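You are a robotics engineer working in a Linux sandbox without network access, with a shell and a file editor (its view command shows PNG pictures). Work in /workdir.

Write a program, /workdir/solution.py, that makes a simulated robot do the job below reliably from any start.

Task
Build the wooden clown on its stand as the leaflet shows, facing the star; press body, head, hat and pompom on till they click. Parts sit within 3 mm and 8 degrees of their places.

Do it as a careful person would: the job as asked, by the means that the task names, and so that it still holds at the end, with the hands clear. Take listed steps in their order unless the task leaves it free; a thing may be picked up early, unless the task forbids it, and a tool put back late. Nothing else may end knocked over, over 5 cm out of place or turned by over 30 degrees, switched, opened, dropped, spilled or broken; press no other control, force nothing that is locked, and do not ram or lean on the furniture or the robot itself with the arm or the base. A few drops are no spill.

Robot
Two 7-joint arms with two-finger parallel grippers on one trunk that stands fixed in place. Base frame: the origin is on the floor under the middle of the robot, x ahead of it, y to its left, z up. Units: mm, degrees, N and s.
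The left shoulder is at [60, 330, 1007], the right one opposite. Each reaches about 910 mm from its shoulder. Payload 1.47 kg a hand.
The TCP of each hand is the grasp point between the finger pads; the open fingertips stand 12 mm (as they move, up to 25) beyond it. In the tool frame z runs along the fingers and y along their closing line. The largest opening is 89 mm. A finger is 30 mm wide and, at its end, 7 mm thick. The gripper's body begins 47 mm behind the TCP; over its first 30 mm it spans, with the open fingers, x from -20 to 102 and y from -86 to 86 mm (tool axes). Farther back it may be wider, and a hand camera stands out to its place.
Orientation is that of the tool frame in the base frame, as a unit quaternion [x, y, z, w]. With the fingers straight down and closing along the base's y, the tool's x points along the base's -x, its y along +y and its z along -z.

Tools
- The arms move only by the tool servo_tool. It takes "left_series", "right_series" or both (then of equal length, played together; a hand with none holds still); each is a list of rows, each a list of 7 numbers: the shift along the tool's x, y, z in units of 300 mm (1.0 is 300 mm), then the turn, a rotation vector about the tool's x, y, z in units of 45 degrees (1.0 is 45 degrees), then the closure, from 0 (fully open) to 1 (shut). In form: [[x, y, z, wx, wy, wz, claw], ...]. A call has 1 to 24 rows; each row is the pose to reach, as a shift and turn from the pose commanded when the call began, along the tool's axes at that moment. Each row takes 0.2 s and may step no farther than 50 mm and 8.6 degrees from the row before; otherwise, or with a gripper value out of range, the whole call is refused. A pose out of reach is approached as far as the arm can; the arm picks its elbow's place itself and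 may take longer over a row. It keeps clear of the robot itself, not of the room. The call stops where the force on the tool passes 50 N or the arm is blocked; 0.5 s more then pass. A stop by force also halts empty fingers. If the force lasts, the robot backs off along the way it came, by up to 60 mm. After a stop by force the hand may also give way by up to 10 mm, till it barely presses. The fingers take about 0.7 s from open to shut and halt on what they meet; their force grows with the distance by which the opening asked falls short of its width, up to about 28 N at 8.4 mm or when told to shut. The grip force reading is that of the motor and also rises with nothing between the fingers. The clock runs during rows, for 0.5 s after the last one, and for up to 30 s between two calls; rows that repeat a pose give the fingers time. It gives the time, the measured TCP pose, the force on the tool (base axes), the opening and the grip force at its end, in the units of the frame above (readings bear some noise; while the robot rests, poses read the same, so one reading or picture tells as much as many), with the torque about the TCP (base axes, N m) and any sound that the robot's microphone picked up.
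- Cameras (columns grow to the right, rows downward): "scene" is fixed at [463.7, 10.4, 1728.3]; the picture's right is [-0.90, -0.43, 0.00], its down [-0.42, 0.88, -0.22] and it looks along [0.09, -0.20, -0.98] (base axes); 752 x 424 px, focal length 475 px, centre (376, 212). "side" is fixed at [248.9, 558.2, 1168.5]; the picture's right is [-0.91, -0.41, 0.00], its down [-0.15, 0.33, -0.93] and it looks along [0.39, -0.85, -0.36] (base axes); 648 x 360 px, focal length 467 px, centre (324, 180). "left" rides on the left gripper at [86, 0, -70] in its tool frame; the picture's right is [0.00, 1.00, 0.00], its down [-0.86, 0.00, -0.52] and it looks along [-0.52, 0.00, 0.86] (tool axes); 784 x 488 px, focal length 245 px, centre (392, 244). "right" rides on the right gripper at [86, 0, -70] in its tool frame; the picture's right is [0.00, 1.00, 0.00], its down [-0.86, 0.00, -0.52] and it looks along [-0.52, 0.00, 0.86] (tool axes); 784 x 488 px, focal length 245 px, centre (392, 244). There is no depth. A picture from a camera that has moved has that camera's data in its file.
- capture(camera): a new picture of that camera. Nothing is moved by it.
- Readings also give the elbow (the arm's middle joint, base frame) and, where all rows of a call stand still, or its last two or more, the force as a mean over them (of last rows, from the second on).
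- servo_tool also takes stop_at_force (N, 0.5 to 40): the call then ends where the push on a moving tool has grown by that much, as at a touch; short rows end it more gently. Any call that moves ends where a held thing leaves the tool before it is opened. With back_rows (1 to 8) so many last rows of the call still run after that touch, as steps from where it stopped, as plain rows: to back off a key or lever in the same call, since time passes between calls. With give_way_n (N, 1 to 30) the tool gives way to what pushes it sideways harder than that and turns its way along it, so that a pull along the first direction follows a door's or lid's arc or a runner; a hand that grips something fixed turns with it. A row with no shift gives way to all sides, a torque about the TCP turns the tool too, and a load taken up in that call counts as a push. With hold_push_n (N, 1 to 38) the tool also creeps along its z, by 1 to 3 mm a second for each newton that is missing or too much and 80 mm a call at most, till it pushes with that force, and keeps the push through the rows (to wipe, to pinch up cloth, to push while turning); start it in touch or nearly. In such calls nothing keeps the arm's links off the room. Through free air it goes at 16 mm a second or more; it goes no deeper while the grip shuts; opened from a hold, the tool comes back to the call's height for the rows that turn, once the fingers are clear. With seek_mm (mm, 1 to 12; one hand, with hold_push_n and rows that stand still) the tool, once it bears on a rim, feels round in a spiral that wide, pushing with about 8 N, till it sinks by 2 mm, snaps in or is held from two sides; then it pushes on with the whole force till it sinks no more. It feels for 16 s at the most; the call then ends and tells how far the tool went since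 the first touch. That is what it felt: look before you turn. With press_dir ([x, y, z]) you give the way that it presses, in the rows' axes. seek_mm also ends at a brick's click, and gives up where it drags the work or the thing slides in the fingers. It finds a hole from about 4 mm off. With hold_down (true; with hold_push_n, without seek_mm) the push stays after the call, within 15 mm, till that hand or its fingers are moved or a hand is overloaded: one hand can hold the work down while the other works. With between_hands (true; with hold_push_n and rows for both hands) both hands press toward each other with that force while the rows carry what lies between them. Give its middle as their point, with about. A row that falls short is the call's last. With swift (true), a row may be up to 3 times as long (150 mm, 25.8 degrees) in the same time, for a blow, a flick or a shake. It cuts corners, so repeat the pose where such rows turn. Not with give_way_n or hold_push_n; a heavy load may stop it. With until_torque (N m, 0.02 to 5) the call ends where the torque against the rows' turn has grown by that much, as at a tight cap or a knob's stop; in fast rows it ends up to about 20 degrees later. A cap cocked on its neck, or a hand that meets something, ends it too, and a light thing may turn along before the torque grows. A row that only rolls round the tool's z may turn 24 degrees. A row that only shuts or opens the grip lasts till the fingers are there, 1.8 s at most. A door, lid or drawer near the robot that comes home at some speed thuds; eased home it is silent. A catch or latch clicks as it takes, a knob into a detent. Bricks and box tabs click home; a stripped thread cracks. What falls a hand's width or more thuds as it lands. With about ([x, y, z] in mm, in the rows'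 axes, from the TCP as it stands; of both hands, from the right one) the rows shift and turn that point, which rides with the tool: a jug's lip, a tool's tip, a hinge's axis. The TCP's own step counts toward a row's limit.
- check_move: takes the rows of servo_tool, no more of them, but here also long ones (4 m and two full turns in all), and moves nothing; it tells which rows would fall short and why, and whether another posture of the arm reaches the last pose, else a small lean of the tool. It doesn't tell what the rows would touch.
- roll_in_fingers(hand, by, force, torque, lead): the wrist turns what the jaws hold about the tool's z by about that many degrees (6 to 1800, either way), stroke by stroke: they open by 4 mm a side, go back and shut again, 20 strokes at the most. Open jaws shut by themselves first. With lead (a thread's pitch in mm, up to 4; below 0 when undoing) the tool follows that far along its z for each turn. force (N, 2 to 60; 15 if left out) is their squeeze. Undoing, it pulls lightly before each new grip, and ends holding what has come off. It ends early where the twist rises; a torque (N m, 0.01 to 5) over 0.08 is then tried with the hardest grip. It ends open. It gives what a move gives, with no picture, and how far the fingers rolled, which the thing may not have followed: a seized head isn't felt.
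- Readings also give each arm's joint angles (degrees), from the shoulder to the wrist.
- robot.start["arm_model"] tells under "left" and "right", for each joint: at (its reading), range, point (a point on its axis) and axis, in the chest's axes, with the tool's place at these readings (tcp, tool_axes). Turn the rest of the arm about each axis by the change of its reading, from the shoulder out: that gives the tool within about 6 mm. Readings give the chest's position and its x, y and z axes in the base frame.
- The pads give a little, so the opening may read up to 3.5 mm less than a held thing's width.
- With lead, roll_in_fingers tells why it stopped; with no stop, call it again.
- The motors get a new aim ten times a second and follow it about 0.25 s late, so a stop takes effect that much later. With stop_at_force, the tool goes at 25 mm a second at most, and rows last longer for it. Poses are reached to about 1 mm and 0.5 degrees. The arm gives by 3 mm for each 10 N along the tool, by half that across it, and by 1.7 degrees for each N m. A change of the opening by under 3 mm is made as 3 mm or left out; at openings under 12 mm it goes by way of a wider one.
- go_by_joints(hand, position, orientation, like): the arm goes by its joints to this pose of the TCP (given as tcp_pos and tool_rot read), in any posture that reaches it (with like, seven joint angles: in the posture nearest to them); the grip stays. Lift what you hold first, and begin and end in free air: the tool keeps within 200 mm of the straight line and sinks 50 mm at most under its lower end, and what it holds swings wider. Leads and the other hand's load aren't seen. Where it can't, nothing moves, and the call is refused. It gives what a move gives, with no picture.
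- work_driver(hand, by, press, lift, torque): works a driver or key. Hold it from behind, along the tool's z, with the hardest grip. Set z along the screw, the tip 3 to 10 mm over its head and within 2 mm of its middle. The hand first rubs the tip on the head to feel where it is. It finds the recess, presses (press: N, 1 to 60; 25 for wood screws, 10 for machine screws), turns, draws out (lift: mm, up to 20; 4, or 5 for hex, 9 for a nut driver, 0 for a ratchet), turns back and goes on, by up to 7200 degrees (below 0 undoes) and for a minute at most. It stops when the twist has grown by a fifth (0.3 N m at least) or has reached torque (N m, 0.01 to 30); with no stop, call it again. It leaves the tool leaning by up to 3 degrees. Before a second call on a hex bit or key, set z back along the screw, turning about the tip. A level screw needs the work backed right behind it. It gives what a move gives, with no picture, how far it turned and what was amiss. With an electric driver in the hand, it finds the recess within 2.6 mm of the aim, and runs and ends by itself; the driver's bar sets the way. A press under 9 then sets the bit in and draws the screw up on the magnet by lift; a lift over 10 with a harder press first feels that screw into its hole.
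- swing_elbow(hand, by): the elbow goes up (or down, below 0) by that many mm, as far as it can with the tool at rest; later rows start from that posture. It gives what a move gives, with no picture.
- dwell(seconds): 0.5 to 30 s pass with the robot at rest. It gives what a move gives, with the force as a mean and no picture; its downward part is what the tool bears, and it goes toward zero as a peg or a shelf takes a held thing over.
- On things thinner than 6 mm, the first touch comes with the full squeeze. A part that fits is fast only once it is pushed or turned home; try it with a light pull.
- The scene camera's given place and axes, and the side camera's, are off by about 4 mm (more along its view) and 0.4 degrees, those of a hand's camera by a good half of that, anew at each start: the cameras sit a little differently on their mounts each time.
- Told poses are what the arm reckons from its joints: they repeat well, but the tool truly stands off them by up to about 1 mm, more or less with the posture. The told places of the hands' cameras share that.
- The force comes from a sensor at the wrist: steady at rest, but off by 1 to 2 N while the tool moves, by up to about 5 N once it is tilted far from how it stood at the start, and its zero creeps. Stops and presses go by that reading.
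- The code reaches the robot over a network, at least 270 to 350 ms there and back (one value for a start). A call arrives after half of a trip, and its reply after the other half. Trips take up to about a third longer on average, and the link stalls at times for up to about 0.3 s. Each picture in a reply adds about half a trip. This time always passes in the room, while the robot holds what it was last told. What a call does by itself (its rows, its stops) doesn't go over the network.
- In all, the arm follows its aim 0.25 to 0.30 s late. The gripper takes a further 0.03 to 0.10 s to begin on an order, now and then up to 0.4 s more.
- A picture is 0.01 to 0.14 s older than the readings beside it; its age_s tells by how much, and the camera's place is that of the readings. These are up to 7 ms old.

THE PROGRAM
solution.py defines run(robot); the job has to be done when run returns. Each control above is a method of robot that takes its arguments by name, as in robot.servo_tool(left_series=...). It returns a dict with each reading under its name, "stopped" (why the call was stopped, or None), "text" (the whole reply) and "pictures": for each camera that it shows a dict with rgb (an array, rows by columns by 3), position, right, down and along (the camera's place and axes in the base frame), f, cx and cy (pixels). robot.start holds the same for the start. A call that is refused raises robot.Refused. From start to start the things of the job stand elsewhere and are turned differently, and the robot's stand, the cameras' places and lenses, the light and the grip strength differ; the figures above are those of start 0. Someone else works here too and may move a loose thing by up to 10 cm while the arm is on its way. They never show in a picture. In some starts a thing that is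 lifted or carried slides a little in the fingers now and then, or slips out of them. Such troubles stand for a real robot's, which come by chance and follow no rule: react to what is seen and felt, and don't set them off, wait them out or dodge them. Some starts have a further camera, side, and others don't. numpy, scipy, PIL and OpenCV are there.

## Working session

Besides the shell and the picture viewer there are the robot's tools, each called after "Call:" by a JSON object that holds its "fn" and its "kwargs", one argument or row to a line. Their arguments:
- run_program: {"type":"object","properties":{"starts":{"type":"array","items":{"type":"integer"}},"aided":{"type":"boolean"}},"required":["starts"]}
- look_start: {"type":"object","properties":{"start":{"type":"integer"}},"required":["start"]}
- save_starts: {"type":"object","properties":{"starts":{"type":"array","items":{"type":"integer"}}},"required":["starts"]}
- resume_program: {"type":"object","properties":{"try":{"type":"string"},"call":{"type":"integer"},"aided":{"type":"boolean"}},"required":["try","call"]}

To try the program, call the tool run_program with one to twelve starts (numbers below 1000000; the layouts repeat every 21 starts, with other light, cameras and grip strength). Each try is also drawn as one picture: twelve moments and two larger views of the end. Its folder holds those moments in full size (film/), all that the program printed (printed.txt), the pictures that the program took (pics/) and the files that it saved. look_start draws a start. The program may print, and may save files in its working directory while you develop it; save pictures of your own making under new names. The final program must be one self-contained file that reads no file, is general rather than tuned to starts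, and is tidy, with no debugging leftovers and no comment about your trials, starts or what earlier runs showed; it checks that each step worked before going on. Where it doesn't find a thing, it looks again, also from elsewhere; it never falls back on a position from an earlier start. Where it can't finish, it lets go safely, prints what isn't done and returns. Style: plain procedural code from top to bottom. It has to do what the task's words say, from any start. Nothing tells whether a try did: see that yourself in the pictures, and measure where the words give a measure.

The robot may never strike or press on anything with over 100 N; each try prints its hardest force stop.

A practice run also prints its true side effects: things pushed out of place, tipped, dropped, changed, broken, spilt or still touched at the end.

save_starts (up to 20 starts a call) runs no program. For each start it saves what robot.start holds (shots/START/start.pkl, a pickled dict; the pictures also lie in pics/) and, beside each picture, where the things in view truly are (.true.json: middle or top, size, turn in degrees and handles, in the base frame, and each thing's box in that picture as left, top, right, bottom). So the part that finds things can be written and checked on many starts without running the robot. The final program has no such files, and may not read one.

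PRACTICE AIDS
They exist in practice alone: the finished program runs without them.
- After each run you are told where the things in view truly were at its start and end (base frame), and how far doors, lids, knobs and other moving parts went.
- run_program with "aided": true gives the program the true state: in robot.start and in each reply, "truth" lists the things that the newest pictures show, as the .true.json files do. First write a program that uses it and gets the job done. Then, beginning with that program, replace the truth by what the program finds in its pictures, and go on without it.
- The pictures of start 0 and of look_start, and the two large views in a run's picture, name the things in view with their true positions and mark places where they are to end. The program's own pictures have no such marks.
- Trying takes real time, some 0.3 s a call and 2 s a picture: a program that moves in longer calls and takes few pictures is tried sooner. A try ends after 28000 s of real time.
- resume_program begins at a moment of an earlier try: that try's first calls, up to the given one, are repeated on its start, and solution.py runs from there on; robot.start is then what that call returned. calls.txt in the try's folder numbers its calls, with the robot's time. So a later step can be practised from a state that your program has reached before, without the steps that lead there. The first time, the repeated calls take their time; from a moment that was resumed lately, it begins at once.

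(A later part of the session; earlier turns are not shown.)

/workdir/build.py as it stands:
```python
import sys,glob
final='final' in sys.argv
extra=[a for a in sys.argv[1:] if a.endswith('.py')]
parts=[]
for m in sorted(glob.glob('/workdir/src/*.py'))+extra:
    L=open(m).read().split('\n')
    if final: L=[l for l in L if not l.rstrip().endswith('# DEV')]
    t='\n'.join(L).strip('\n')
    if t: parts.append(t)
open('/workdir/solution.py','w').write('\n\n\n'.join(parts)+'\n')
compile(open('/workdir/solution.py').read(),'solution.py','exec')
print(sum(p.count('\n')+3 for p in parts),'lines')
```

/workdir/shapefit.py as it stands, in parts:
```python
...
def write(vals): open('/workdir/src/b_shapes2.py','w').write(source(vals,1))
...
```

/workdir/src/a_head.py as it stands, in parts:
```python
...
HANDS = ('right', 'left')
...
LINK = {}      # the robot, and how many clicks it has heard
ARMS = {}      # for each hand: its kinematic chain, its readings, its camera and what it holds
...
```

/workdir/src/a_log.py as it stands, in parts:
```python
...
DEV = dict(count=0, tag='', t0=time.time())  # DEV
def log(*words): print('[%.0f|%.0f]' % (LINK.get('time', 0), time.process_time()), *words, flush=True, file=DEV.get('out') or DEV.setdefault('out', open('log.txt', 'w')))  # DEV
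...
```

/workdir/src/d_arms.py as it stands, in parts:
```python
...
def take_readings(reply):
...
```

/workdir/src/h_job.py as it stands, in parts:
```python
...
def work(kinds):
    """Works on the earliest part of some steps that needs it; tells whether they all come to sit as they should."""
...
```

```bash
cd /workdir && cat src/a_log.py && cat > x6.py <<'EOF'
_take_hold, _set_opening, _carry = take_hold, set_opening, carry_loads
def take_hold(hand, part, tool, width):
    DEV['ask'] = width - 3.5
    try:
        _take_hold(hand, part, tool, width)
    finally:
        DEV['ask'] = 0
def set_opening(hand, opening):
    return _set_opening(hand, opening if opening else DEV.get('ask', 0))
def carry_loads(reply):
    for hand in HANDS:
        arm = ARMS[hand]
        if arm['load'] is not None and hand + '_width' in reply:
            log('   grip', hand, reply[hand + '_width'], reply[hand + '_grasp_force'])
            if arm['opening'] < arm['width'] - 2.8:
                take_readings(LINK['robot'].dwell(seconds=3))
                log('GONE', arm['pose'][:3, 3])
                print('gone at', arm['pose'][:3, 3], LINK['time'])
                raise SystemError
    return _carry(reply)
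def build():
    work(['shoe', 'frill'])
_run = run
def run(robot):
    try:
        _run(robot)
    except SystemError:
        pass
EOF
./py build.py x6.py
```

```text
import json, time, pickle  # DEV
from PIL import Image  # DEV
np.set_printoptions(precision=1, suppress=True, linewidth=220)  # DEV
DEV = dict(count=0, tag='', t0=time.time())  # DEV
def log(*words): print('[%.0f|%.0f]' % (LINK.get('time', 0), time.process_time()), *words, flush=True, file=DEV.get('out') or DEV.setdefault('out', open('log.txt', 'w')))  # DEV
def remarks(reply): return ' | '.join(l for l in reply['text'].split('\n') if not l.startswith(('left_', 'right_', 'chest', 'time', 'truth')))[:400]  # DEV
def keep(picture, shot):  # DEV
    DEV['count'] += 1  # DEV
    picture['name'] = name = 'p%03d' % DEV['count']  # DEV
    DEV['truth'] = shot.get('truth')  # DEV
    Image.fromarray(picture['raw']).save(name + '.png', compress_level=1)  # DEV
    state = dict(hand=picture['hand'], told=picture['told'], pose=picture['pose'], f=picture['f'], centre=picture['centre'], truth=shot.get('truth'), tag=DEV['tag'], time=LINK['time'],  # DEV
                 arms={h: {k: ARMS[h].get(k) for k in ('pose', 'opening', 'joints', 'mount', 'table', 'grip')} for h in HANDS},  # DEV
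                 things=[{k: v for k, v in t.items() if k in ('kind', 'pose', 'seat', 'lost', 'fallen', 'inspected', 'clicked', 'score', 'fault', 'misses')} for t in THINGS], room={k: v for k, v in ROOM.items() if k != 'clutter'}, loads={h: next((i for i, t in enumerate(THINGS) if t is ARMS[h]['load']), None) for h in HANDS})  # DEV
    pickle.dump(state, open(name + '.pkl', 'wb'))  # DEV
    log('picture', name, picture['hand'], DEV['tag'])  # DEV
KIND = {'doll stand': 'stand', 'clown shoe': 'shoe', 'ankle frill': 'frill', 'striped leg bead': 'bead', 'clown body': 'body', 'clown arm': 'arm', 'neck ruff': 'ruff', 'clown head': 'head', 'yarn hair ring': 'hair', 'clown hat': 'hat', 'pompom': 'pompom', 'wooden balloon': 'balloon'}  # DEV
def true_of(thing):  # DEV
    here = apply(thing['pose'], MODELS[thing['kind']]['box'][None])[0]  # DEV
    return min([t for t in DEV.get('truth') or [] if KIND.get(t['name']) == thing['kind']], key=lambda t: length(here - t['centre']), default=None), here  # DEV
def truth_error(thing):  # DEV
    t, here = true_of(thing)  # DEV
    if t is None: return ''  # DEV
    return '<err %s tilt %.0f/%.0f yaw %.0f>' % (here - t['centre'], angle_between(thing['pose'][:3, 2], UP), t['tilt'], 0 if thing['kind'] in ROUND else (heading(thing['pose'][:3, 0]) - t['yaw'] + 180) % 360 - 180)  # DEV
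def true_seat(thing):  # DEV
    t, s = true_of(thing)[0], true_of(the('stand'))[0]  # DEV
    if t is None or s is None: return ''  # DEV
    return '%s size %s tilt %s yaw %.0f' % ((np.array(t['centre']) - np.r_[s['centre'][:2], 740]) @ turn('Z', s['yaw']), t['size'], t['tilt'], (t['yaw'] - s['yaw'] + 180) % 360 - 180)  # DEV
3133 lines
```

```bash
cd /workdir && ./py - <<'EOF'
s=open('x6.py').read()
s=s.replace("def build():\n    work(['shoe', 'frill'])\n","")
s=s.replace("    return _carry(reply)","    if LINK['time'] > 330: raise SystemError\n    return _carry(reply)")
open('x6.py','w').write(s)
EOF
./py build.py x6.py
```

```text
3132 lines
```

Call:
{"fn": "run_program", "kwargs": {
  "starts": [194,203],
  "aided": true
}}

```text
start 194: the program ran to its end; ended at 332 s after 191 calls; force stops 0; side effects: clown frill is still touched; picture: runs/050_start194/film.png
truly, at the start (base frame, mm): doll stand middle [669.0, -18.0, 777.0], turned -80.0 degrees; clown shoe middle [545.0, -324.0, 747.0], turned 89.0 degrees; ankle frill middle [781.0, -59.0, 744.0], turned -60.0 degrees; striped leg bead middle [673.0, 180.0, 752.0], turned -120.0 degrees; clown arm middle [569.0, 57.0, 750.0], turned 125.0 degrees; clown shoe middle [797.0, -199.0, 747.0], turned 175.0 degrees; ankle frill middle [743.0, -185.0, 744.0], turned 81.0 degrees; striped leg bead middle [576.0, 176.0, 752.0], turned 77.0 degrees; clown arm middle [774.0, 105.0, 745.0], turned 171.0 degrees; neck ruff middle [613.0, -143.0, 744.0], turned 21.0 degrees; yarn hair ring middle [566.0, -216.0, 744.0], turned -176.0 degrees; wooden balloon middle [725.0, 117.0, 801.0], turned -90.0 degrees; clown body middle [643.0, -296.0, 759.0], turned -94.0 degrees; clown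 head middle [750.0, -292.0, 756.0], turned -152.0 degrees; clown hat middle [765.0, -110.0, 756.0], turned -74.0 degrees; pompom middle [588.0, 53.0, 748.0], turned 108.0 degrees
truly, at the end (base frame, mm): doll stand middle [669.0, -18.0, 777.0], turned -80.0 degrees; clown shoe middle [656.0, -5.0, 761.0], turned -80.0 degrees; ankle frill middle [781.0, -59.0, 744.0], turned -60.0 degrees; striped leg bead middle [673.0, 180.0, 752.0], turned -120.0 degrees; clown arm middle [569.0, 57.0, 750.0], turned 125.0 degrees; clown shoe middle [662.0, -34.0, 761.0], turned -80.0 degrees; ankle frill middle [672.0, -32.0, 821.0], turned -173.0 degrees; striped leg bead middle [576.0, 176.0, 752.0], turned 77.0 degrees; clown arm middle [774.0, 105.0, 745.0], turned 171.0 degrees; neck ruff middle [613.0, -143.0, 744.0], turned 21.0 degrees; yarn hair ring middle [566.0, -216.0, 744.0], turned -176.0 degrees; wooden balloon middle [725.0, 117.0, 801.0], turned -90.0 degrees; clown body middle [643.0, -296.0, 759.0], turned -94.0 degrees; clown head middle [750.0, -292.0, 756.0], turned -152.0 degrees; clown hat middle [765.0, -110.0, 756.0], turned -74.0 degrees; pompom middle [588.0, 53.0, 748.0], turned 108.0 degrees

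start 203: the program ran to its end; ended at 333 s after 184 calls; force stops 0; side effects: none; picture: runs/050_start203/film.png
truly, at the start (base frame, mm): doll stand middle [683.0, -47.0, 777.0], turned -1.0 degrees; clown shoe middle [800.0, -13.0, 747.0], turned 53.0 degrees; ankle frill middle [566.0, 57.0, 744.0], turned 85.0 degrees; striped leg bead middle [542.0, 210.0, 752.0], turned -62.0 degrees; clown arm middle [582.0, 113.0, 757.0], turned 100.0 degrees; clown shoe middle [520.0, 74.0, 747.0], turned -171.0 degrees; ankle frill middle [562.0, -62.0, 744.0], turned -31.0 degrees; striped leg bead middle [569.0, 3.0, 752.0], turned 166.0 degrees; clown arm middle [663.0, 160.0, 752.0], turned -10.0 degrees; neck ruff middle [750.0, -272.0, 744.0], turned 125.0 degrees; yarn hair ring middle [733.0, -183.0, 744.0], turned 23.0 degrees; wooden balloon middle [725.0, 117.0, 801.0], turned -90.0 degrees; clown body middle [615.0, -153.0, 759.0], turned 114.0 degrees; clown head middle [812.0, 101.0, 756.0], turned 47.0 degrees; clown hat middle [692.0, -346.0, 756.0], turned 130.0 degrees; pompom middle [826.0, -118.0, 748.0], turned 77.0 degrees
truly, at the end (base frame, mm): doll stand middle [684.0, -48.0, 777.0], turned -1.0 degrees; clown shoe middle [668.0, -57.0, 761.0], turned -1.0 degrees; ankle frill middle [566.0, 57.0, 744.0], turned 85.0 degrees; striped leg bead middle [542.0, 210.0, 752.0], turned -62.0 degrees; clown arm middle [582.0, 113.0, 757.0], turned 100.0 degrees; clown shoe middle [698.0, -57.0, 761.0], turned -2.0 degrees; ankle frill middle [562.0, -62.0, 744.0], turned -31.0 degrees; striped leg bead middle [569.0, 3.0, 752.0], turned 166.0 degrees; clown arm middle [663.0, 160.0, 752.0], turned -10.0 degrees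; neck ruff middle [750.0, -272.0, 744.0], turned 125.0 degrees; yarn hair ring middle [733.0, -183.0, 744.0], turned 23.0 degrees; wooden balloon middle [725.0, 117.0, 801.0], turned -90.0 degrees; clown body middle [615.0, -153.0, 759.0], turned 114.0 degrees; clown head middle [812.0, 101.0, 756.0], turned 47.0 degrees; clown hat middle [692.0, -346.0, 756.0], turned 130.0 degrees; pompom middle [826.0, -118.0, 748.0], turned 77.0 degrees
```

```bash
cd /workdir && cp final_042.py solution.py; for r in 050_start194 050_start203; do echo == $r; cat runs/$r/printed.txt; grep -v "candidate\|route\|picture" runs/$r/log.txt | cut -c1-200 | sed -n '/shoe pick/,$p' | grep "==\|grip \|gripped\|SETBACK\|GONE\|hold\|HEARD\|SEAT" | awk '{ if ($2=="grip") { printf "%s/%s ", $4, $5 } else { print ""; print } }' | grep -v '^$' | head -50; done
```

```text
== 050_start194
[94|34] == shoe pick right tilt 0 width 23.0
[139|34] gripped shoe opening 22.8 of 23.0
22.8/17.9 
[141|34] hold shoe 1 support 0.90 of 110 score 1.41 shift [ 0.7  0.3 -0.2] turn [ 0.  -1.1 -0.8] <err [0.5 0.4 0.6] tilt 1/0 yaw -1>   
[141|34] == shoe mount right tilt 0 width 23.0
22.8/18.3 22.8/17.8 22.8/18.1 22.8/17.6 22.8/18.8 22.8/17.4 22.8/17.9 22.8/17.7 22.8/17.8 22.8/18.0 22.8/17.9 
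[168|37] hold shoe 3 support 0.87 of 216 score 1.45 shift [ 0.6  0.2 -0.2] turn [-0.1 -0.  -1.4] <err [1.2 0.3 0.8] tilt 0/0 yaw -0>   
22.8/17.7 
[170|38] hold shoe 2 support 0.90 of 174 score 1.49 shift [-0.   0.  -0.2] turn [ 0.1 -0.2 -0.1] <err [ 1.1 -0.4  0.9] tilt 1/1 yaw -0>   
22.8/17.1 22.8/17.8 22.8/17.7 22.8/18.0 
[180|38] hold shoe 2 support 0.72 of 122 score 1.24 shift [ 0.6  0.2 -0.6] turn [ 0.1 -0.5  0.1] <err [ 0.6 -0.5  0.5] tilt 1/0 yaw -0>   
[184|38] SEAT shoe side 0.6 height 0.4 tilt 0.7 spin -0.7 None TRUE [-16.  -10.4  21. ] size [23.0, 41.0, 13.0] tilt 0 yaw 0
[184|40] == shoe pick right tilt 44 width 40.0
[210|40] gripped shoe opening 40.1 of 40.0
40.1/18.6 
[212|40] hold shoe 1 support 0.88 of 120 score 1.54 shift [0.2 0.2 0.3] turn [ 0.3 -0.  -0.4] <err [ 0.2 -0.  -0.3] tilt 0/0 yaw -1>   
[212|40] == shoe mount right tilt 44 width 40.0
40.1/18.2 40.1/18.7 40.1/18.1 40.1/18.1 40.1/18.5 40.1/18.4 40.1/19.0 40.1/18.6 40.1/18.2 40.1/18.0 40.1/18.5 
[238|43] hold shoe 3 support 0.84 of 314 score 1.52 shift [ 0.5  0.2 -0.3] turn [ 0.7 -0.9 -0. ] <err [ 0.6 -0.2  1.9] tilt 1/0 yaw -0>   
40.1/18.1 40.1/18.5 
[241|44] hold shoe 2 support 0.80 of 165 score 1.36 shift [ 0.9 -0.  -0.8] turn [-0.4  0.1 -0.6] <err [0.4 0.3 2.3] tilt 1/1 yaw -0>   
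40.1/18.3 40.1/18.8 
[244|44] hold shoe 2 support 0.81 of 165 score 1.44 shift [0.2 0.2 0. ] turn [ 1.1 -0.   1. ] <err [ 0.4 -0.1  2. ] tilt 2/2 yaw 0>   
40.1/18.5 40.1/17.6 40.1/18.4 40.1/18.0 40.1/17.9 
[255|45] hold shoe 2 support 0.78 of 136 score 1.34 shift [-0.2  0.1  0.3] turn [1.5 0.8 1.3] <err [ 0.5 -0.4  1.8] tilt 2/2 yaw 0>   
[260|45] SEAT shoe side 0.2 height 0.1 tilt 1.0 spin -1.2 None TRUE [14.5 -9.7 21. ] size [23.0, 41.0, 13.0] tilt 0 yaw 0
[260|51] == frill pick right tilt 60 width 25.8
[291|51] gripped frill opening 25.8 of 25.8
25.8/18.1 
[293|52] hold frill 1 support 0.76 of 87 score 0.97 shift [ 0.4 -0.  -0.2] turn [-0.  -0.2  0. ] <err [0.7 0.1 0.1] tilt 0/0 yaw 0>   
[293|52] == frill mount right tilt 60 width 25.8
25.8/17.7 25.8/17.7 25.8/17.6 25.8/18.3 25.8/17.4 25.8/17.3 25.8/17.9 25.8/18.6 25.8/17.8 25.8/17.7 25.8/17.8 25.8/18.3 25.8/17.6 
[326|57] hold frill 3 support 0.63 of 172 score 0.91 shift [ 0.9 -0.  -0.4] turn [-0.   0.2 -0. ] <err [ 1.4 -0.1  1.4] tilt 0/0 yaw 0>   
25.8/17.9 25.8/17.9 
[330|58] hold frill 2 support 0.68 of 123 score 0.89 shift [-0.6  0.   0.5] turn [-0.1 -0.1 -0.2] <err [0.8 0.  0.8] tilt 1/1 yaw 0>   
25.8/17.9 
== 050_start203
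[102|41] == shoe pick left tilt 30 width 20.8
[147|41] gripped shoe opening 20.8 of 20.8
20.8/16.5 
[150|41] hold shoe 1 support 0.93 of 106 score 1.48 shift [-0.2 -0.1  1.8] turn [ 0.2 -0.2 -0.3] <err [-0.4  1.1 -2.3] tilt 0/0 yaw 1>   
[150|41] == shoe set down left tilt 30 width 20.8
20.8/16.6 20.8/17.1 20.8/16.6 
[156|42] hold shoe 1 support 0.94 of 108 score 1.48 shift [-0.5 -0.   2.1] turn [-0.1 -0.2  0.2] <err [ 0.3  1.7 -2.6] tilt 1/0 yaw -0>   
20.8/17.1 20.8/16.8 
[165|43] == shoe pick right tilt 0 width 23.0
[187|43] gripped shoe opening 22.8 of 23.0
22.8/17.1 
[189|43] hold shoe 1 support 0.88 of 118 score 1.52 shift [-0.6  0.   1.1] turn [-0.1 -0.6 -0.3] <err [ 0.2 -1.1 -1.4] tilt 1/0 yaw 0>   
[189|43] == shoe mount right tilt 0 width 23.0
22.8/16.7 22.8/16.5 22.8/16.5 22.8/16.6 22.8/17.2 22.8/15.9 22.8/16.9 22.8/15.9 22.8/16.3 
[211|45] hold shoe 3 support 0.92 of 238 score 1.48 shift [ 0.7  0.  -0.2] turn [-0.3  0.1  0.1] <err [-0.2 -0.1 -0. ] tilt 0/0 yaw -0>   
22.8/16.9 22.8/16.7 
[214|46] hold shoe 2 support 0.89 of 173 score 1.46 shift [ 0.1 -0.1 -0. ] turn [ 0.6 -0.3 -0.6] <err [0.1 0.  0.6] tilt 1/0 yaw -0>   
22.8/16.7 22.8/16.9 22.8/16.8 22.8/16.8 
[224|46] hold shoe 2 support 0.76 of 138 score 1.12 shift [ 0.5  0.1 -0.8] turn [-1.1 -0.2  0.4] <err [-0.5  1.2  0.5] tilt 1/0 yaw -0>   
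[229|46] SEAT shoe side 0.5 height 0.2 tilt 2.0 spin -1.2 None TRUE [-15.8 -10.3  21. ] size [23.0, 41.0, 13.0] tilt 0 yaw 0
[229|47] == shoe pick right tilt 0 width 40.9
[249|48] gripped shoe opening 40.9 of 40.9
40.9/18.3 
[252|48] hold shoe 1 support 0.91 of 127 score 1.54 shift [0.1 0.2 0.6] turn [ 0.2  0.6 -0.3] <err [1.1 0.3 0.1] tilt 0/0 yaw 1>   
[252|48] == shoe mount right tilt 0 width 40.9
40.9/17.8 40.9/19.0 40.9/18.3 40.9/18.4 40.9/18.0 40.9/18.4 40.9/18.3 40.9/18.0 40.9/18.3 40.9/18.1 40.9/18.2 40.9/18.6 
[279|50] hold shoe 3 support 0.89 of 320 score 1.51 shift [ 0.4 -0.   0.4] turn [ 0.1 -0.2  0. ] <err [-0.6 -0.1 -0. ] tilt 1/0 yaw -0>   
40.9/18.1 40.9/18.5 
[284|51] hold shoe 2 support 0.93 of 216 score 1.60 shift [-0.4  0.1  0.5] turn [ 0.2 -0.6 -0.1] <err [-0.5  0.6 -0.4] tilt 1/0 yaw 0>   
40.9/17.8 40.9/18.0 40.9/18.3 40.9/17.7 
[294|51] hold shoe 2 support 0.66 of 173 score 1.16 shift [-0.1 -0.3  0.2] turn [0.3 0.4 0.1] <err [ 0.2 -0.3 -0.7] tilt 0/1 yaw -0>   
[298|51] SEAT shoe side 0.5 height 0.2 tilt 0.7 spin 1.3 None TRUE [14.2 -8.8 21. ] size [23.0, 41.0, 13.0] tilt 0 yaw -1
[326|58] == frill pick left tilt 60 width 25.8
```

```bash
cd /workdir && cat > solution.py <<'EOF'
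import numpy as np
from scipy.spatial.transform import Rotation
def shoes(robot):
    out = []
    for cam in ('scene', 'right'):
        out += [tuple(t['centre']) + (t['tilt'],) for t in robot.capture(camera=cam).get('truth', []) if t['name'] == 'clown shoe']
    return sorted(set(out))
def run(robot):
    s = robot.start
    R = Rotation.from_quat(s['right_tool_rot']).as_matrix()
    w = s['right_width']
    claw = 1 - (w - 3.5) / 88.9
    print('start', s['time'], w, s['right_grasp_force'], s['right_tcp_pos'], R[:, 2].round(2))
    step = np.array([0, 0, -4]) @ R / 300
    r = robot.servo_tool(right_series=[[*(step * (i + 1)), 0, 0, 0, claw] for i in range(13)], stop_at_force=6)
    print('moved', r['time'], r['right_width'], r['right_grasp_force'], r['right_tcp_pos'], r['stopped'])
    print(shoes(robot))
    r = robot.dwell(seconds=2)
    print('after', r['right_width'], r['right_grasp_force'], [l for l in r['text'].split('\n') if 'heard' in l], shoes(robot))
EOF
```

```text
(no output)
```

Call:
{"fn": "resume_program", "kwargs": {
  "try": "045_start203",
  "call": 124,
  "aided": true
}}

```text
start 203: the program ran to its end; ended at 232 s after 6 calls; force stops 0; side effects: clown shoe is still touched; picture: runs/051_start203/film.png
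truly, at the start (base frame, mm): doll stand middle [683.0, -47.0, 777.0], turned -1.0 degrees; clown shoe middle [800.0, -13.0, 747.0], turned 53.0 degrees; ankle frill middle [566.0, 57.0, 744.0], turned 85.0 degrees; striped leg bead middle [542.0, 210.0, 752.0], turned -62.0 degrees; clown arm middle [582.0, 113.0, 757.0], turned 100.0 degrees; clown shoe middle [520.0, 74.0, 747.0], turned -171.0 degrees; ankle frill middle [562.0, -62.0, 744.0], turned -31.0 degrees; striped leg bead middle [569.0, 3.0, 752.0], turned 166.0 degrees; clown arm middle [663.0, 160.0, 752.0], turned -10.0 degrees; neck ruff middle [750.0, -272.0, 744.0], turned 125.0 degrees; yarn hair ring middle [733.0, -183.0, 744.0], turned 23.0 degrees; wooden balloon middle [725.0, 117.0, 801.0], turned -90.0 degrees; clown body middle [615.0, -153.0, 759.0], turned 114.0 degrees; clown head middle [812.0, 101.0, 756.0], turned 47.0 degrees; clown hat middle [692.0, -346.0, 756.0], turned 130.0 degrees; pompom middle [826.0, -118.0, 748.0], turned 77.0 degrees
truly, at the end (base frame, mm): doll stand middle [684.0, -47.0, 777.0], turned -1.0 degrees; clown shoe middle [668.0, -56.0, 762.0], turned -1.0 degrees; ankle frill middle [566.0, 57.0, 744.0], turned 85.0 degrees; striped leg bead middle [542.0, 210.0, 752.0], turned -62.0 degrees; clown arm middle [582.0, 113.0, 757.0], turned 100.0 degrees; clown shoe middle [520.0, 74.0, 747.0], turned -171.0 degrees; ankle frill middle [562.0, -62.0, 744.0], turned -31.0 degrees; striped leg bead middle [569.0, 3.0, 752.0], turned 166.0 degrees; clown arm middle [663.0, 160.0, 752.0], turned -10.0 degrees; neck ruff middle [750.0, -272.0, 744.0], turned 125.0 degrees; yarn hair ring middle [733.0, -183.0, 744.0], turned 23.0 degrees; wooden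 balloon middle [725.0, 117.0, 801.0], turned -90.0 degrees; clown body middle [615.0, -153.0, 759.0], turned 114.0 degrees; clown head middle [812.0, 101.0, 756.0], turned 47.0 degrees; clown hat middle [692.0, -346.0, 756.0], turned 130.0 degrees; pompom middle [826.0, -118.0, 748.0], turned 77.0 degrees
start 223.3 22.8 27.4 [668.0, -67.7, 834.6] [ 0. -0. -1.]
moved 226.8 22.8 17.4 [668.2, -67.7, 782.2] None
[(520.0, 74.0, 747.0, 0), (668.0, -56.0, 762.0, 1)]
after 22.8 17.6 [] [(520.0, 74.0, 747.0, 0), (668.0, -56.0, 762.0, 1)]
```

```bash
cd /workdir && cp final_042.py solution.py; cat dev.py; sed -n 1,300p src/c_vision2.py
```

```text
import sys,glob,json,pickle,time,os
for m in sorted(glob.glob('/workdir/src/*.py')): exec(compile(open(m).read(),m,'exec'))
from PIL import Image
DEV['out']=sys.stdout
np.set_printoptions(precision=2,suppress=True,linewidth=220)
KIND={'doll stand':'stand','clown shoe':'shoe','ankle frill':'frill','striped leg bead':'bead','clown body':'body','clown arm':'arm','neck ruff':'ruff','clown head':'head','yarn hair ring':'hair','clown hat':'hat','pompom':'pompom','wooden balloon':'balloon'}
build_models(); build_colour_table(); ROOM['top']=740.
def sheet(ims,cols,out='/tmp/a.png'):
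    h,w=ims[0].shape[:2]
    W=np.zeros((h*((len(ims)+cols-1)//cols),w*cols,3),np.uint8)
    for k,i in enumerate(ims): W[(k//cols)*h:(k//cols+1)*h,(k%cols)*w:(k%cols+1)*w]=i
    Image.fromarray(W).save(out)
def show(pic,things,around=(),half=None,size=360,ctr=None,label=''):
    P=centre_of(things[0]) if ctr is None else ctr
    half=half or MODELS[things[0]['kind']]['radius']*1.25+3
    uv,d=project(pic,P); r=half*pic['f']/d; k=size/2/r
    A=np.array([[1/k,0,uv[0]-r-.5+.5/k],[0,1/k,uv[1]-r-.5+.5/k]])
    im=np.clip(cv2.warpAffine(pic['rgb']*[1.05,1.15,1.2],A,(size,size),flags=cv2.INTER_CUBIC|cv2.WARP_INVERSE_MAP),0,255).astype(np.uint8)
    for t in things:
        line=outline(pic,MODELS[t['kind']]['pieces'],t['pose'],bodies_in(pic,[o for o in [*things,*around] if o is not t]))
        if line is None: continue
        off,fitn=find_edges(pic,line,2)
        for p,n,o,f in zip(line['pixels'],line['normals'],off*line['coarse'],fitn):
            a=(p-uv+r)*k; b=(p+n*o-uv+r)*k
            cv2.circle(im,(int(a[0]),int(a[1])),1,(255,0,255),-1)
            if f>0.12: cv2.line(im,(int(a[0]),int(a[1])),(int(b[0]),int(b[1])),(0,255,0),1)
    if label: cv2.putText(im,label,(3,14),0,0.45,(0,0,0),3); cv2.putText(im,label,(3,14),0,0.45,(255,255,255),1)
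    return im
def classes(pic):
    pal=np.array([(90,120,140),(255,255,255),(20,20,20),(255,0,0),(0,60,255),(255,255,0),(200,130,60),(0,220,100)],float)
    P=MODELS["colours"][pic["index"]][...,:8]
    im=P@pal+(1-P.sum(2,keepdims=True))*[255,0,255]
    im[~pic['clear']]*=0.6
    return im.clip(0,255).astype(np.uint8)
def oldpic(f,h='right',corr=None,table=None):
    c=json.load(open(f.replace('.png','.json')))
    T=frame(c['position'],Rotation.from_matrix(np.array([c['right'],c['down'],c['along']]).T).as_matrix())
    hands=[]
    for k in HANDS:
        tool=T@invert(CAMERA_MOUNT) if k==h else frame(c[k+'_tcp_pos'],Rotation.from_quat(c[k+'_tool_rot']).as_matrix())
        hands.append((hand_pieces(c[k+'_width'])[:10 if k==h else 99],tool))
    p=dict(raw=np.array(Image.open(f).convert('RGB')),pose=T if corr is None else T@corr,f=c['f'],centre=np.array([c['cx'],c['cy']],float),hand=h,hands=hands,doubt=0.4,truth=c.get('truth',[]),name=f)
    develop(p,table_colour([p]) if table is None else table)
    return p
def loadpic(f,table=None):
    s=pickle.load(open(f.replace('.png','.pkl'),'rb'))
    p=dict(raw=np.array(Image.open(f.replace('.pkl','.png')).convert('RGB')),told=s['told'],pose=s['pose'],f=s['f'],centre=s['centre'],hand=s['hand'],doubt=0.4,truth=s['truth'],name=f,state=s,
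      hands=[(hand_pieces(s['arms'][h]['opening'])[:10 if h==s['hand'] else None],s['arms'][h]['pose']) for h in HANDS])
    if table is None: table=s['arms'][s['hand']]['table']
    if table is not None: develop(p,table)
    return p
def loadsurvey(run,cal=True):
    n=int(run.split('start')[-1])%21
    load_arms(pickle.load(open(f'/workdir/shots/{n%20}/start.pkl','rb')))
    ps=[loadpic(f) for f in sorted(glob.glob(f'/workdir/runs/{run}/p0*.png'))[:12]]
    ROOM.update(top=740.0, front=490.0, wall=-480.0, leaflet=([0],[845.0]), clutter=np.zeros((0, 3)))
    for h in HANDS: ARMS[h]['table']=table_colour([p for p in ps if p['hand']==h])
    for p in ps: develop(p,ARMS[p['hand']]['table'])
    for h in HANDS: ARMS[h]['mount']=np.eye(4)
    for p in ps: p['pose']=p['told']
    if cal:
        fit(ps,[],[],reaches=(16,10,6,3,2),calibrate=True)
        measure_room(ps)
    truth={}
    for p in ps:
        for t in p['truth'] or []: truth[(t['name'],tuple(t['centre']))]=t
    return ps,[dict(t,kind=KIND[t['name']]) for t in truth.values() if t['name'] in KIND]
RUNS=['007_start2','007_start13','008_start7','008_start8','008_start10','008_start11','008_start14']
def mvec(h): return np.r_[ARMS[h]['mount'][:3,3],to_vector(ARMS[h]['mount'][:3,:3])]
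def truepose(t,sign=1):
    R=turn('ZX',t['yaw'],sign*t['tilt']); k=t['kind']
    return frame(np.array(t['centre'])-R@MODELS[k]['box'],R)
def load12(run,pat):
    ps=[]
    for f in sorted(glob.glob(f'/workdir/runs/{run}_start12/{pat}.png')):
        p=oldpic(f,table=TABLE12); p['told']=p['pose']; p['pose']=p['told']@ARMS['right']['mount']
        p['truth']=[dict(t,kind=KIND[t['name']]) for t in p['truth'] if t['name'] in KIND]
        ps.append(p)
    return ps
def init12():
    global TABLE12
    load_arms(pickle.load(open('/workdir/shots/12/start.pkl','rb')))
    TABLE12=table_colour([oldpic(f) for f in glob.glob('/workdir/runs/004_start12/*_0.png')])
    ps=load12('004','*_0')[:8]
    fit(ps,[],[],reaches=(16,10,6,3,2),calibrate=True)
def loadclose(run):
    """survey + close pictures, things from truth; returns list of scenes (pictures, thing, around)"""
    ps,tr=loadsurvey(run)
    things=[dict(kind=t['kind'],pose=truepose(t),truth=t) for t in tr]
    for f in sorted(glob.glob(f'/workdir/runs/{run}/p0*.png'))[12:]:
        p=loadpic(f); p['pose']=p['told']@ARMS[p['hand']]['mount']; ps.append(p)
    for t in things:
        t['pics']=[p for p in ps if any(x['name']==t['truth']['name'] and x['centre']==t['truth']['centre'] for x in p['truth']) and within(p,project(p,centre_of(t))[0],10) and project(p,centre_of(t))[1]<230]
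        t['pics'].sort(key=lambda p:(p['state']['tag']!=t['kind'],project(p,centre_of(t))[1]))
    return ps,things
def boxc(t): return apply(t['pose'],MODELS[t['kind']]['box'][None])[0]
def restore(run,name):
    """state at a picture"""
    n=int(run.split('start')[-1])%21
    load_arms(pickle.load(open(f'/workdir/shots/{n%20}/start.pkl','rb')))
    s=pickle.load(open(f'/workdir/runs/{run}/{name}.pkl','rb'))
    ROOM.update(s['room'],clutter=np.zeros((0,3))); THINGS[:]=[dict(t) for t in s['things']]
    for h in HANDS:
        ARMS[h].update({k:v for k,v in s['arms'][h].items() if v is not None}); ARMS[h]['parked']=inverse(h,PARKING[h])[0][0]
        ARMS[h]['load']=None if s['loads'][h] is None else THINGS[s['loads'][h]]
        ARMS[h].setdefault('width',ARMS[h]['opening'])
    DEV['truth']=s['truth']
    return s
def pics(run,*ns): return [loadpic(f'/workdir/runs/{run}/p{n:03d}.png') for n in ns]
def restore_room(run,name):
    s=restore(run,name); ROOM.update(pickle.load(open(f'/workdir/rooms/{run}.pkl','rb'))['room']); return s
def room_map(scale=1.6,extra=()):
    im=np.full((int(480*scale),int(1000*scale),3),255,np.uint8)
    def px(p): return np.c_[(400-p[:,1])*scale,(920-p[:,0])*scale].astype(int)
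    def dots(p,c):
        for (u,v),cc in zip(px(p),np.broadcast_to(c,(len(p),3))): cv2.circle(im,(u,v),2,tuple(map(int,cc)),-1)
    c=ROOM['clutter']; c=c[np.argsort(c[:,2])]; dots(c,np.c_[np.clip((c[:,2]-740)*2.2,0,255),0*c[:,2]+120,255-np.clip((c[:,2]-740)*2.2,0,255)])
    dots(points_of(known_things()),(0,0,0))
    ys=np.arange(-600,400,2.); dots(np.c_[np.interp(ys,*ROOM['leaflet']),ys],(0,200,0))
    for p,c in extra: dots(p,c)
    return im
def add_clutter(run):
    n=int(run.split('start')[-1])%21
    f=[f for f in sorted(glob.glob('/workdir/rooms/*.pkl')) if int(f.split('start')[-1][:-4])%21==n]
    ROOM['clutter']=pickle.load(open(f[0],'rb'))['room']['clutter'] if f else np.zeros((0,3))
# ---------------------------------------------------------------- finding things

SEARCH_ORDER = ('rack', 'stand', 'balloon', 'body', 'head', 'ruff', 'hair', 'hat', 'shoe', 'shoe', 'arm', 'arm',
                'bead', 'bead', 'frill', 'frill', 'pompom')
SURE = dict(rack=1.3, stand=1.1, balloon=1.4, body=1.35, head=1.3, ruff=1.35, hair=1.45, hat=1.1, shoe=1.45, arm=1.35,
            bead=1.1, frill=1.15, pompom=1.35, clown=1.1)       # scores from which a find is beyond doubt
LYING = ('body', 'head', 'arm')
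SLABS = ('stand', 'clown', 'rack')       # the clown is the stand with all that is on it
MAIN_COLOURS = dict(rack=[WOOD], stand=[DARK], balloon=[GREEN], body=[BLUE], head=[WHITE], ruff=[WHITE], hair=[RED],
                    hat=[BLUE, YELLOW, WOOD], shoe=[RED], arm=[YELLOW], bead=[BLUE, YELLOW, WOOD], frill=[WHITE],
                    pompom=[WHITE, DARK], clown=[DARK])


def leaflet_give(kind):
    """How far past the leaflets' foot a part is sought, as it may have pushed them back; not if it is as white."""
    return 0 if kind in SLABS or WHITE in MAIN_COLOURS[kind] else 14


def likeness(pictures, kind, poses):
    """How well a part at each of these poses agrees with the colours in and round its image."""
    model = MODELS[kind]
    points = apply(poses, model['probes']).astype(np.float32)
    normals = (model['normals'] @ np.swapaxes(poses[:, :3, :3], 1, 2)).astype(np.float32)
    main = MODELS['colours'][:, MAIN_COLOURS[kind]].sum(1)
    inner, inner_count, outer, outer_count = 0, 0.05, 0, 0.05
    for picture in pictures:
        facing = (unit(picture['pose'][:3, 3] - points) * normals).sum(-1)
        index, seen = index_at(picture, points)
        weight = seen * np.maximum(facing, 0) * model['weights']
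        agreement = MODELS['colours'][index, model['colours']]
        if len(MAIN_COLOURS[kind]) > 1:
            agreement = 0.4 * agreement + 0.6 * main[index]
        inner = inner + (weight * (agreement - 0.7 * MODELS['colours'][index, TABLE])).sum(1)
        inner_count = inner_count + weight.sum(1)
        index, seen = index_at(picture, points + (3 + 4 * (kind in SLABS)) * normals)
        weight = seen * (np.abs(facing) < 0.3) * model['weights']
        outer = outer + (weight * (main[index] - 0.5 * MODELS['colours'][index, TABLE])).sum(1)
        outer_count = outer_count + weight.sum(1)
    middles = apply(poses, model['middle'][None])[:, 0]
    on_table = (middles[:, 0] > ROOM['front'] - 10) & (edge_gap(middles) > 3 - leaflet_give(kind))
    return np.where(on_table, inner / inner_count - 0.5 * outer / outer_count, -1)


def ground(points):
    """The height at which things rest below some points: on the table, the stand's plate or the rack."""
    height = np.full(points.shape[:-1], ROOM['top'])
    for thing in known_things():
        if thing['kind'] in SLABS:
            size = MODELS[thing['kind']]['pieces'][0]['corners'].max(0)
            local = (points - thing['pose'][:3, 3]) @ thing['pose'][:3, :2]
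            height[(np.abs(local) < size[:2] - 1.5).all(-1)] = ROOM['top'] + size[2]
    return height


def set_on_table(kind, rotations, middles, lifts=0.0, anywhere=False):
    """Poses with these rotations, the part's middle over these spots and its lowest point on the table or ground."""
    model = MODELS[kind]
    poses = frame(middles - rotations @ model['middle'], rotations)
    hull = apply(poses, model['hull'])
    poses[..., 2, 3] += lifts + ((ground(hull) if anywhere else ROOM['top']) - hull[..., 2]).max(-1)
    return poses


def view_past(picture, things, anywhere):
    """A picture without some known things; in a search anywhere, the bare plate and rack count as table."""
    bodies, index = list(picture['hands']), picture['index']
    for thing in things:
        pieces = MODELS[thing['kind']]['pieces']
        if anywhere and thing['kind'] in SLABS:
            bare = MODELS['colours'][index, pieces[0]['colours'][0]] > 0.4
            bare &= ~uncovered(picture, [(pieces[:1], thing['pose'])])
            index, pieces = np.where(bare, colour_index(np.full(3, 128)), index), pieces[1:]
        bodies.append((pieces, thing['pose']))
    return dict(picture, index=index, clear=uncovered(picture, bodies))


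def over_table(picture, points):
    """Whether a picture shows some points against the table, not against the floor, the wall or the leaflets."""
    eye = picture['pose'][:3, 3]
    behind = eye + (points - eye) * ((eye[2] - ROOM['top']) / np.maximum(eye[2] - points[..., 2:], 1))
    return (behind[..., 0] > ROOM['front'] + 12) & (edge_gap(behind) > 4.2)


def likely_spots(pictures, kind, height, near, reach, anywhere):
    """Places over the table where the pictures agree on a part's main colours, or on the trim of a ring on edge."""
    front = ROOM['front'] + (8 if anywhere else 20)
    spots = np.mgrid[front:880:4, ROOM['wall']:280:4, height:height + 1].reshape(3, -1).T
    spots = spots[(length(spots[:, :2] - near[:2]) < reach) & (edge_gap(spots) > 6 - leaflet_give(kind) * anywhere)]
    spots[:, 2] += (ground(spots) - ROOM['top']) * anywhere
    sought = [TRIM] if anywhere and kind in PLEATED else MAIN_COLOURS[kind]
    votes, views = np.zeros(len(spots)), 0.7
    for picture in pictures:
        index, seen = index_at(picture, spots)
        colours = MODELS['colours'][index]
        if anywhere:
            seen &= over_table(picture, spots) | (colours[:, [WHITE, DARK, WOOD]].sum(1) < 0.5)
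        votes, views = votes + seen * colours[:, sought].sum(1), views + seen
    votes, found = votes / views, []
    while len(votes) and votes.max() > 0.2 and len(found) < 40:
        around = length(spots - spots[votes.argmax()])
        close = around < MODELS[kind]['radius']
        found.append(np.average(spots[close], 0, votes[close] ** 3))
        votes[(length(spots - found[-1]) < 0.8 * MODELS[kind]['radius']) | (around < 6)] = 0
    return found


def scatter(kind, spot, rests, count):
    """Rotations and middles of a part resting anyhow near a spot."""
    return (turn('Z', RNG.uniform(0, 360, count)) @ rests[RNG.integers(len(rests), size=count)],
            spot + RNG.normal(0, 0.15 * MODELS[kind]['radius'], (count, 3)))


def anneal(pictures, kind, spot, rests, anywhere):
    """The pose near a spot that best agrees with the pictures: one of rest, unless the part may be leaning."""
    model, leaning = MODELS[kind], anywhere or kind in ('arm', 'balloon')
    count = 150 if len(rests) > 1 else 80
    rotations, middles = scatter(kind, spot, rests, count)
    lifts = np.full(count, 2.0 * (kind == 'balloon'))
    for scale in np.geomspace(1, 0.1, 12 if len(rests) > 1 else 8):
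        poses = set_on_table(kind, rotations, middles, lifts, anywhere)
        scores = likeness(pictures, kind, poses)
        best = np.argsort(-scores)[np.arange(count) % max(2, int(count * 0.2 * scale))]
        fresh = np.arange(count) >= 2
        free = (RNG.random(count) < 0.4) * fresh * leaning
        swings = RNG.normal(0, 20 * scale, (count, 3)) * np.c_[free, free, fresh]
        swings[:, 2] += 180 * fresh * (RNG.random(count) < 0.1)
        rotations = from_vector(swings * [1, 1, 0]) @ turn('Z', swings[:, 2]) @ rotations[best]
        middles = middles[best] + RNG.normal(0, (2 + 0.12 * model['radius']) * scale, (count, 3)) * fresh[:, None]
        lifts = np.maximum(0, lifts[best] + RNG.normal(0, 4 * scale, count) * free)
    return poses[scores.argmax()], scores.max()


def clearance(thing):
    """How high a thing's lowest point is over the ground."""
    hull = apply(thing['pose'], MODELS[thing['kind']]['hull'])
    return (hull[:, 2] - (ROOM['top'] if thing['kind'] in SLABS else ground(hull))).min()


def leeway_at_rest(thing):
    """A thing that stands flat on the ground is kept so; any other may lie anyhow."""
    standing = abs(thing['pose'][2, 2]) > 0.9999 and abs(clearance(thing)) < 1.5
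    return (np.eye(3), (5, 5, 0.2), (0.05, 0.05, 15)) if standing else (np.eye(3), (5, 5, 2), (10, 10, 15))


def spin_to_marks(pictures, thing, around):
    """Turns a part about its axis if its marks agree far better with the pictures then; tells if so.

    The thing gets 'marked', how clearly the marks were seen where they belong.
    """
    model, (colour, axis, step, least) = MODELS[thing['kind']], SPINS[thing['kind']]
    angles = (np.arange(0.0, 360, step) + 180) % 360 - 180
    poses = thing['pose'] @ axis @ frame(rotation=turn('Z', angles)) @ invert(axis)
    points, facings = apply(poses, model['marks']), model['facings'] @ np.swapaxes(poses[:, :3, :3], 1, 2)
    plain = [piece for piece in model['pieces'] if colour not in piece['colours']]
    votes = np.zeros(len(angles))
    for picture in pictures:
        eye = picture['pose'][:3, 3]
        index, seen = index_at(picture, points)
        weights = seen * np.maximum(0, (unit(eye - points) * facings).sum(-1))
        shown = np.nonzero(weights)
        if len(shown[0]):
            bodies = bodies_in(picture, around) + [(plain, thing['pose'])]
            depth, met = first_hits(eye, unit(points[shown] - eye), bodies)
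            alike = np.array([piece is not None and colour in piece['colours'] for piece in met])
            weights[shown] *= (depth > length(points[shown] - eye) - 1.5) & ~alike
            closeness = min(1, 160 / length(centre_of(thing) - eye))
            votes += 5 * closeness * (weights * (MODELS['colours'][index, colour] - least)).mean(1)
    best = (votes - np.abs(angles) / 1000).argmax()
    best = best * (votes[best] > votes[0] + 0.25)
    if best: log('  spin', thing['kind'], 'by %.0f votes %.2f against %.2f' % (angles[best], votes[best], votes[0]))  # DEV
    DEV['votes'] = votes  # DEV
    thing.update(pose=poses[best], marked=votes[best])
    return best > 0


def turn_to_tufts(pictures, thing, around, margin):
    """Turns the pompom about its middle if its tufts, bald cap and hole agree better with the pictures; tells if so."""
    axis, count = thing['pose'][:3, 2], 700
    middle = thing['pose'][:3, 3] + 7.5 * axis
    heights = np.linspace(-1, 1, count)
    ways = np.r_[[axis], turn('ZY', 137.5 * np.arange(count), np.degrees(np.arccos(heights)))[:, :, 2]]
    tufted = np.interp(ways @ ways.T, (-0.85, -0.72, -0.45, -0.1), (0, -1, -1, 1))
    votes = np.zeros(len(ways))
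    for picture in pictures:
        eye, points = picture['pose'][:3, 3], middle + 8.2 * ways
        scale = picture['f'] / project(picture, middle)[1]
        facing = (unit(eye - points) * ways).sum(1)
        seen = index_at(picture, points)[1] & (facing > 0.15)
        seen &= first_hits(eye, unit(points - eye), bodies_in(picture, around))[0] > length(points - eye)
        if (seen & (facing > 0.4)).sum() < 25:
            continue
        grey = np.log(picture['rgb'].mean(2) + 10)
        blurs = [cv2.GaussianBlur(grey, (0, 0), size * scale) for size in (0.5, 1.0, 2.6)]
        speckle = cv2.GaussianBlur(np.abs(grey - blurs[0]), (0, 0), 0.6 * scale)
        column, row = np.where(seen[:, None], project(picture, points)[0], 0).astype(int).T
        weights = seen * np.clip(facing - 0.35, 0, 0.4)
        speckle = np.log(speckle[row, column] + 1e-3)
        speckle = np.clip(speckle - np.percentile(speckle[weights > 0], 75) + 0.55, -0.5, 0.5)
        closeness = min(1, scale / 2) ** 2
        votes += closeness * tufted @ (weights * speckle) / 15
        column, row = np.where(seen[:, None], project(picture, middle + 7.2 * ways)[0], 0).astype(int).T
        pitted = seen * np.minimum(facing, 0.6) * np.clip(((blurs[2] - blurs[1])[row, column] - 0.12) * 8, -1.2, 2)
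        votes += closeness * pitted[(ways @ ways.T).argmin(1)]
    best = votes.argmax() * (votes.max() > 2 * max(votes[0], 0) + margin)
    if best: log('  tufts by %.0f votes %.2f against %.2f' % (angle_between(axis, ways[best]), votes[best], votes[0]))  # DEV
    DEV['votes'] = votes, ways  # DEV
    thing['pose'] = frame(middle, swing_between(axis, ways[best])) @ shifted(thing['pose'], -middle)
    return best > 0


def refine(pictures, thing, around, reaches=(6, 4, 3, 2, 2), anchor=None, leeway=None):
    """Fits a single thing to the pictures and scores it."""
    fit(pictures, [thing], [leeway or leeway_at_rest(thing)], around, reaches, anchor)
    if thing['kind'] in SPINS and not thing.get('steady') and spin_to_marks(pictures, thing, around):
        fit(pictures, [thing], [leeway or leeway_at_rest(thing)], around, reaches, anchor)
    thing['score'] = likeness(pictures, thing['kind'], thing['pose'][None])[0] + thing['support']
    return thing


def best_spin(pictures, thing, around, rests):
    """Tries turns about a thing's middle that mainly move its small features, and keeps the best fit."""
    kind, angles = thing['kind'], np.arange(0, 360, 8.0)
    for _ in range(2 if len(rests) > 1 else int(kind in (*SLABS, 'shoe'))):
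        axes = thing['pose'][:3, :3]
        spins = [turn('Z', [180]) @ axes]
        if len(rests) > 1:
            spins += [axes @ turn(axis, angles) @ turn('Y', flip) for axis in 'XZ' for flip in (0, 180)]
            spins += [scatter(kind, 0, rests, 500)[0]]
        spins = np.concatenate(spins)
        spins = spins[angle_between(spins[:, :, 1], axes[:, 1]) > 15]
        poses = frame(centre_of(thing) - spins @ MODELS[kind]['middle'], spins)
        rival = refine(pictures, dict(kind=kind, pose=poses[likeness(pictures, kind, poses).argmax()]), around)
        if rival['score'] < thing['score']:
            break
        thing = rival
    return thing


def settle(pictures, thing, around):
    """Lays a find flat on the ground if it nearly lies so.  A shoe's outline tells which way up it is."""
    kind, axes = thing['kind'], thing['pose'][:3, :3]
    if abs(axes[2, 2]) < 0.94 or kind in ('arm', 'balloon'):
        return thing
    flats = []
    for over in (0, 180)[:1 + (kind == 'shoe')]:
        turned = axes @ turn('Y', over)
        up = np.sign(turned[2, 2]) * UP
        turned = swing_between(turned[:, 2], up) @ turned
        flat = dict(kind=kind, pose=set_on_table(kind, turned, centre_of(thing), anywhere=True))
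        flats.append(refine(pictures, flat, around))
    flat = max(flats, key=lambda flat: flat['support'] + 0.015 * flat['pose'][2, 2])
    log('  settle', kind, 'tilt %.0f support %.2f score %.2f ->' % (angle_between(axes[:, 2], UP), thing['support'], thing['score']), ['%.0f %.2f %.2f' % (f['pose'][2, 2], f['support'], f['score']) for f in flats])  # DEV
    return flat if flat['support'] > thing['support'] - 0.07 and flat['score'] > thing['score'] - 0.25 else thing


def overlap(thing, around):
    """The share of a thing that lies inside other things."""
    points = points_of([thing], 4)
    gaps = [distance_to(MODELS[other['kind']]['core'], apply(invert(other['pose']), points)) for other in around]
    return (np.min(gaps, 0, initial=0) < -1).mean()


def look_for(pictures, kind, around, near=np.zeros(3), reach=np.inf, anywhere=False, seeds=5):
    """The best find of a part among things already known, or None.  A part that may be anywhere may lie anyhow."""
    model = MODELS[kind]
    views = [view_past(picture, around, anywhere) for picture in pictures]
    rests = model['rests'] if anywhere or kind in LYING else np.eye(3)[None]
    main = model['probes'][np.isin(model['colours'], MAIN_COLOURS[kind])]
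    height = np.percentile(apply(set_on_table(kind, rests, np.zeros(3)), main)[..., 2], 60)
    spots, finds = [], []
    for spot in likely_spots(views, kind, height, near, reach, anywhere):
        close = sorted((view for view in views if within(view, project(view, spot)[0], 15)),
                       key=lambda view: project(view, spot)[1])[:7]
        if close:
            poses = set_on_table(kind, *scatter(kind, spot, rests, 30), anywhere=anywhere)
            spots.append((likeness(close, kind, poses).max(), spot, close))
    spots.sort(key=lambda spot: -spot[0])
    candidates = [(*anneal(close, kind, spot, rests, anywhere), close) for _, spot, close in (spots * seeds)[:seeds]]
    candidates.sort(key=lambda candidate: -candidate[1])
    for rank, (pose, score, close) in enumerate(candidates):
        sure = any(find['score'] > SURE[kind] for find in finds)
        if score < 0.15 or sure and (rank > 3 or score < candidates[0][1] - 0.3):
            break
        thing = refine(close, dict(kind=kind, pose=pose), around)
        if thing['support'] > 0.3:
            thing = best_spin(close, thing, around, rests)
            thing = settle(close, thing, around) if anywhere else thing
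        finds.append(dict(thing, score=thing['score'] - 3 * max(0, overlap(thing, around) - 0.1)))
    for thing in finds: log('  candidate', kind, centre_of(thing), 'tilt %.0f score %.2f support %.2f' % (angle_between(thing['pose'][:3, 2], UP), thing['score'], thing['support']))  # DEV
    return max(finds, key=lambda thing: thing['score'], default=None)
```

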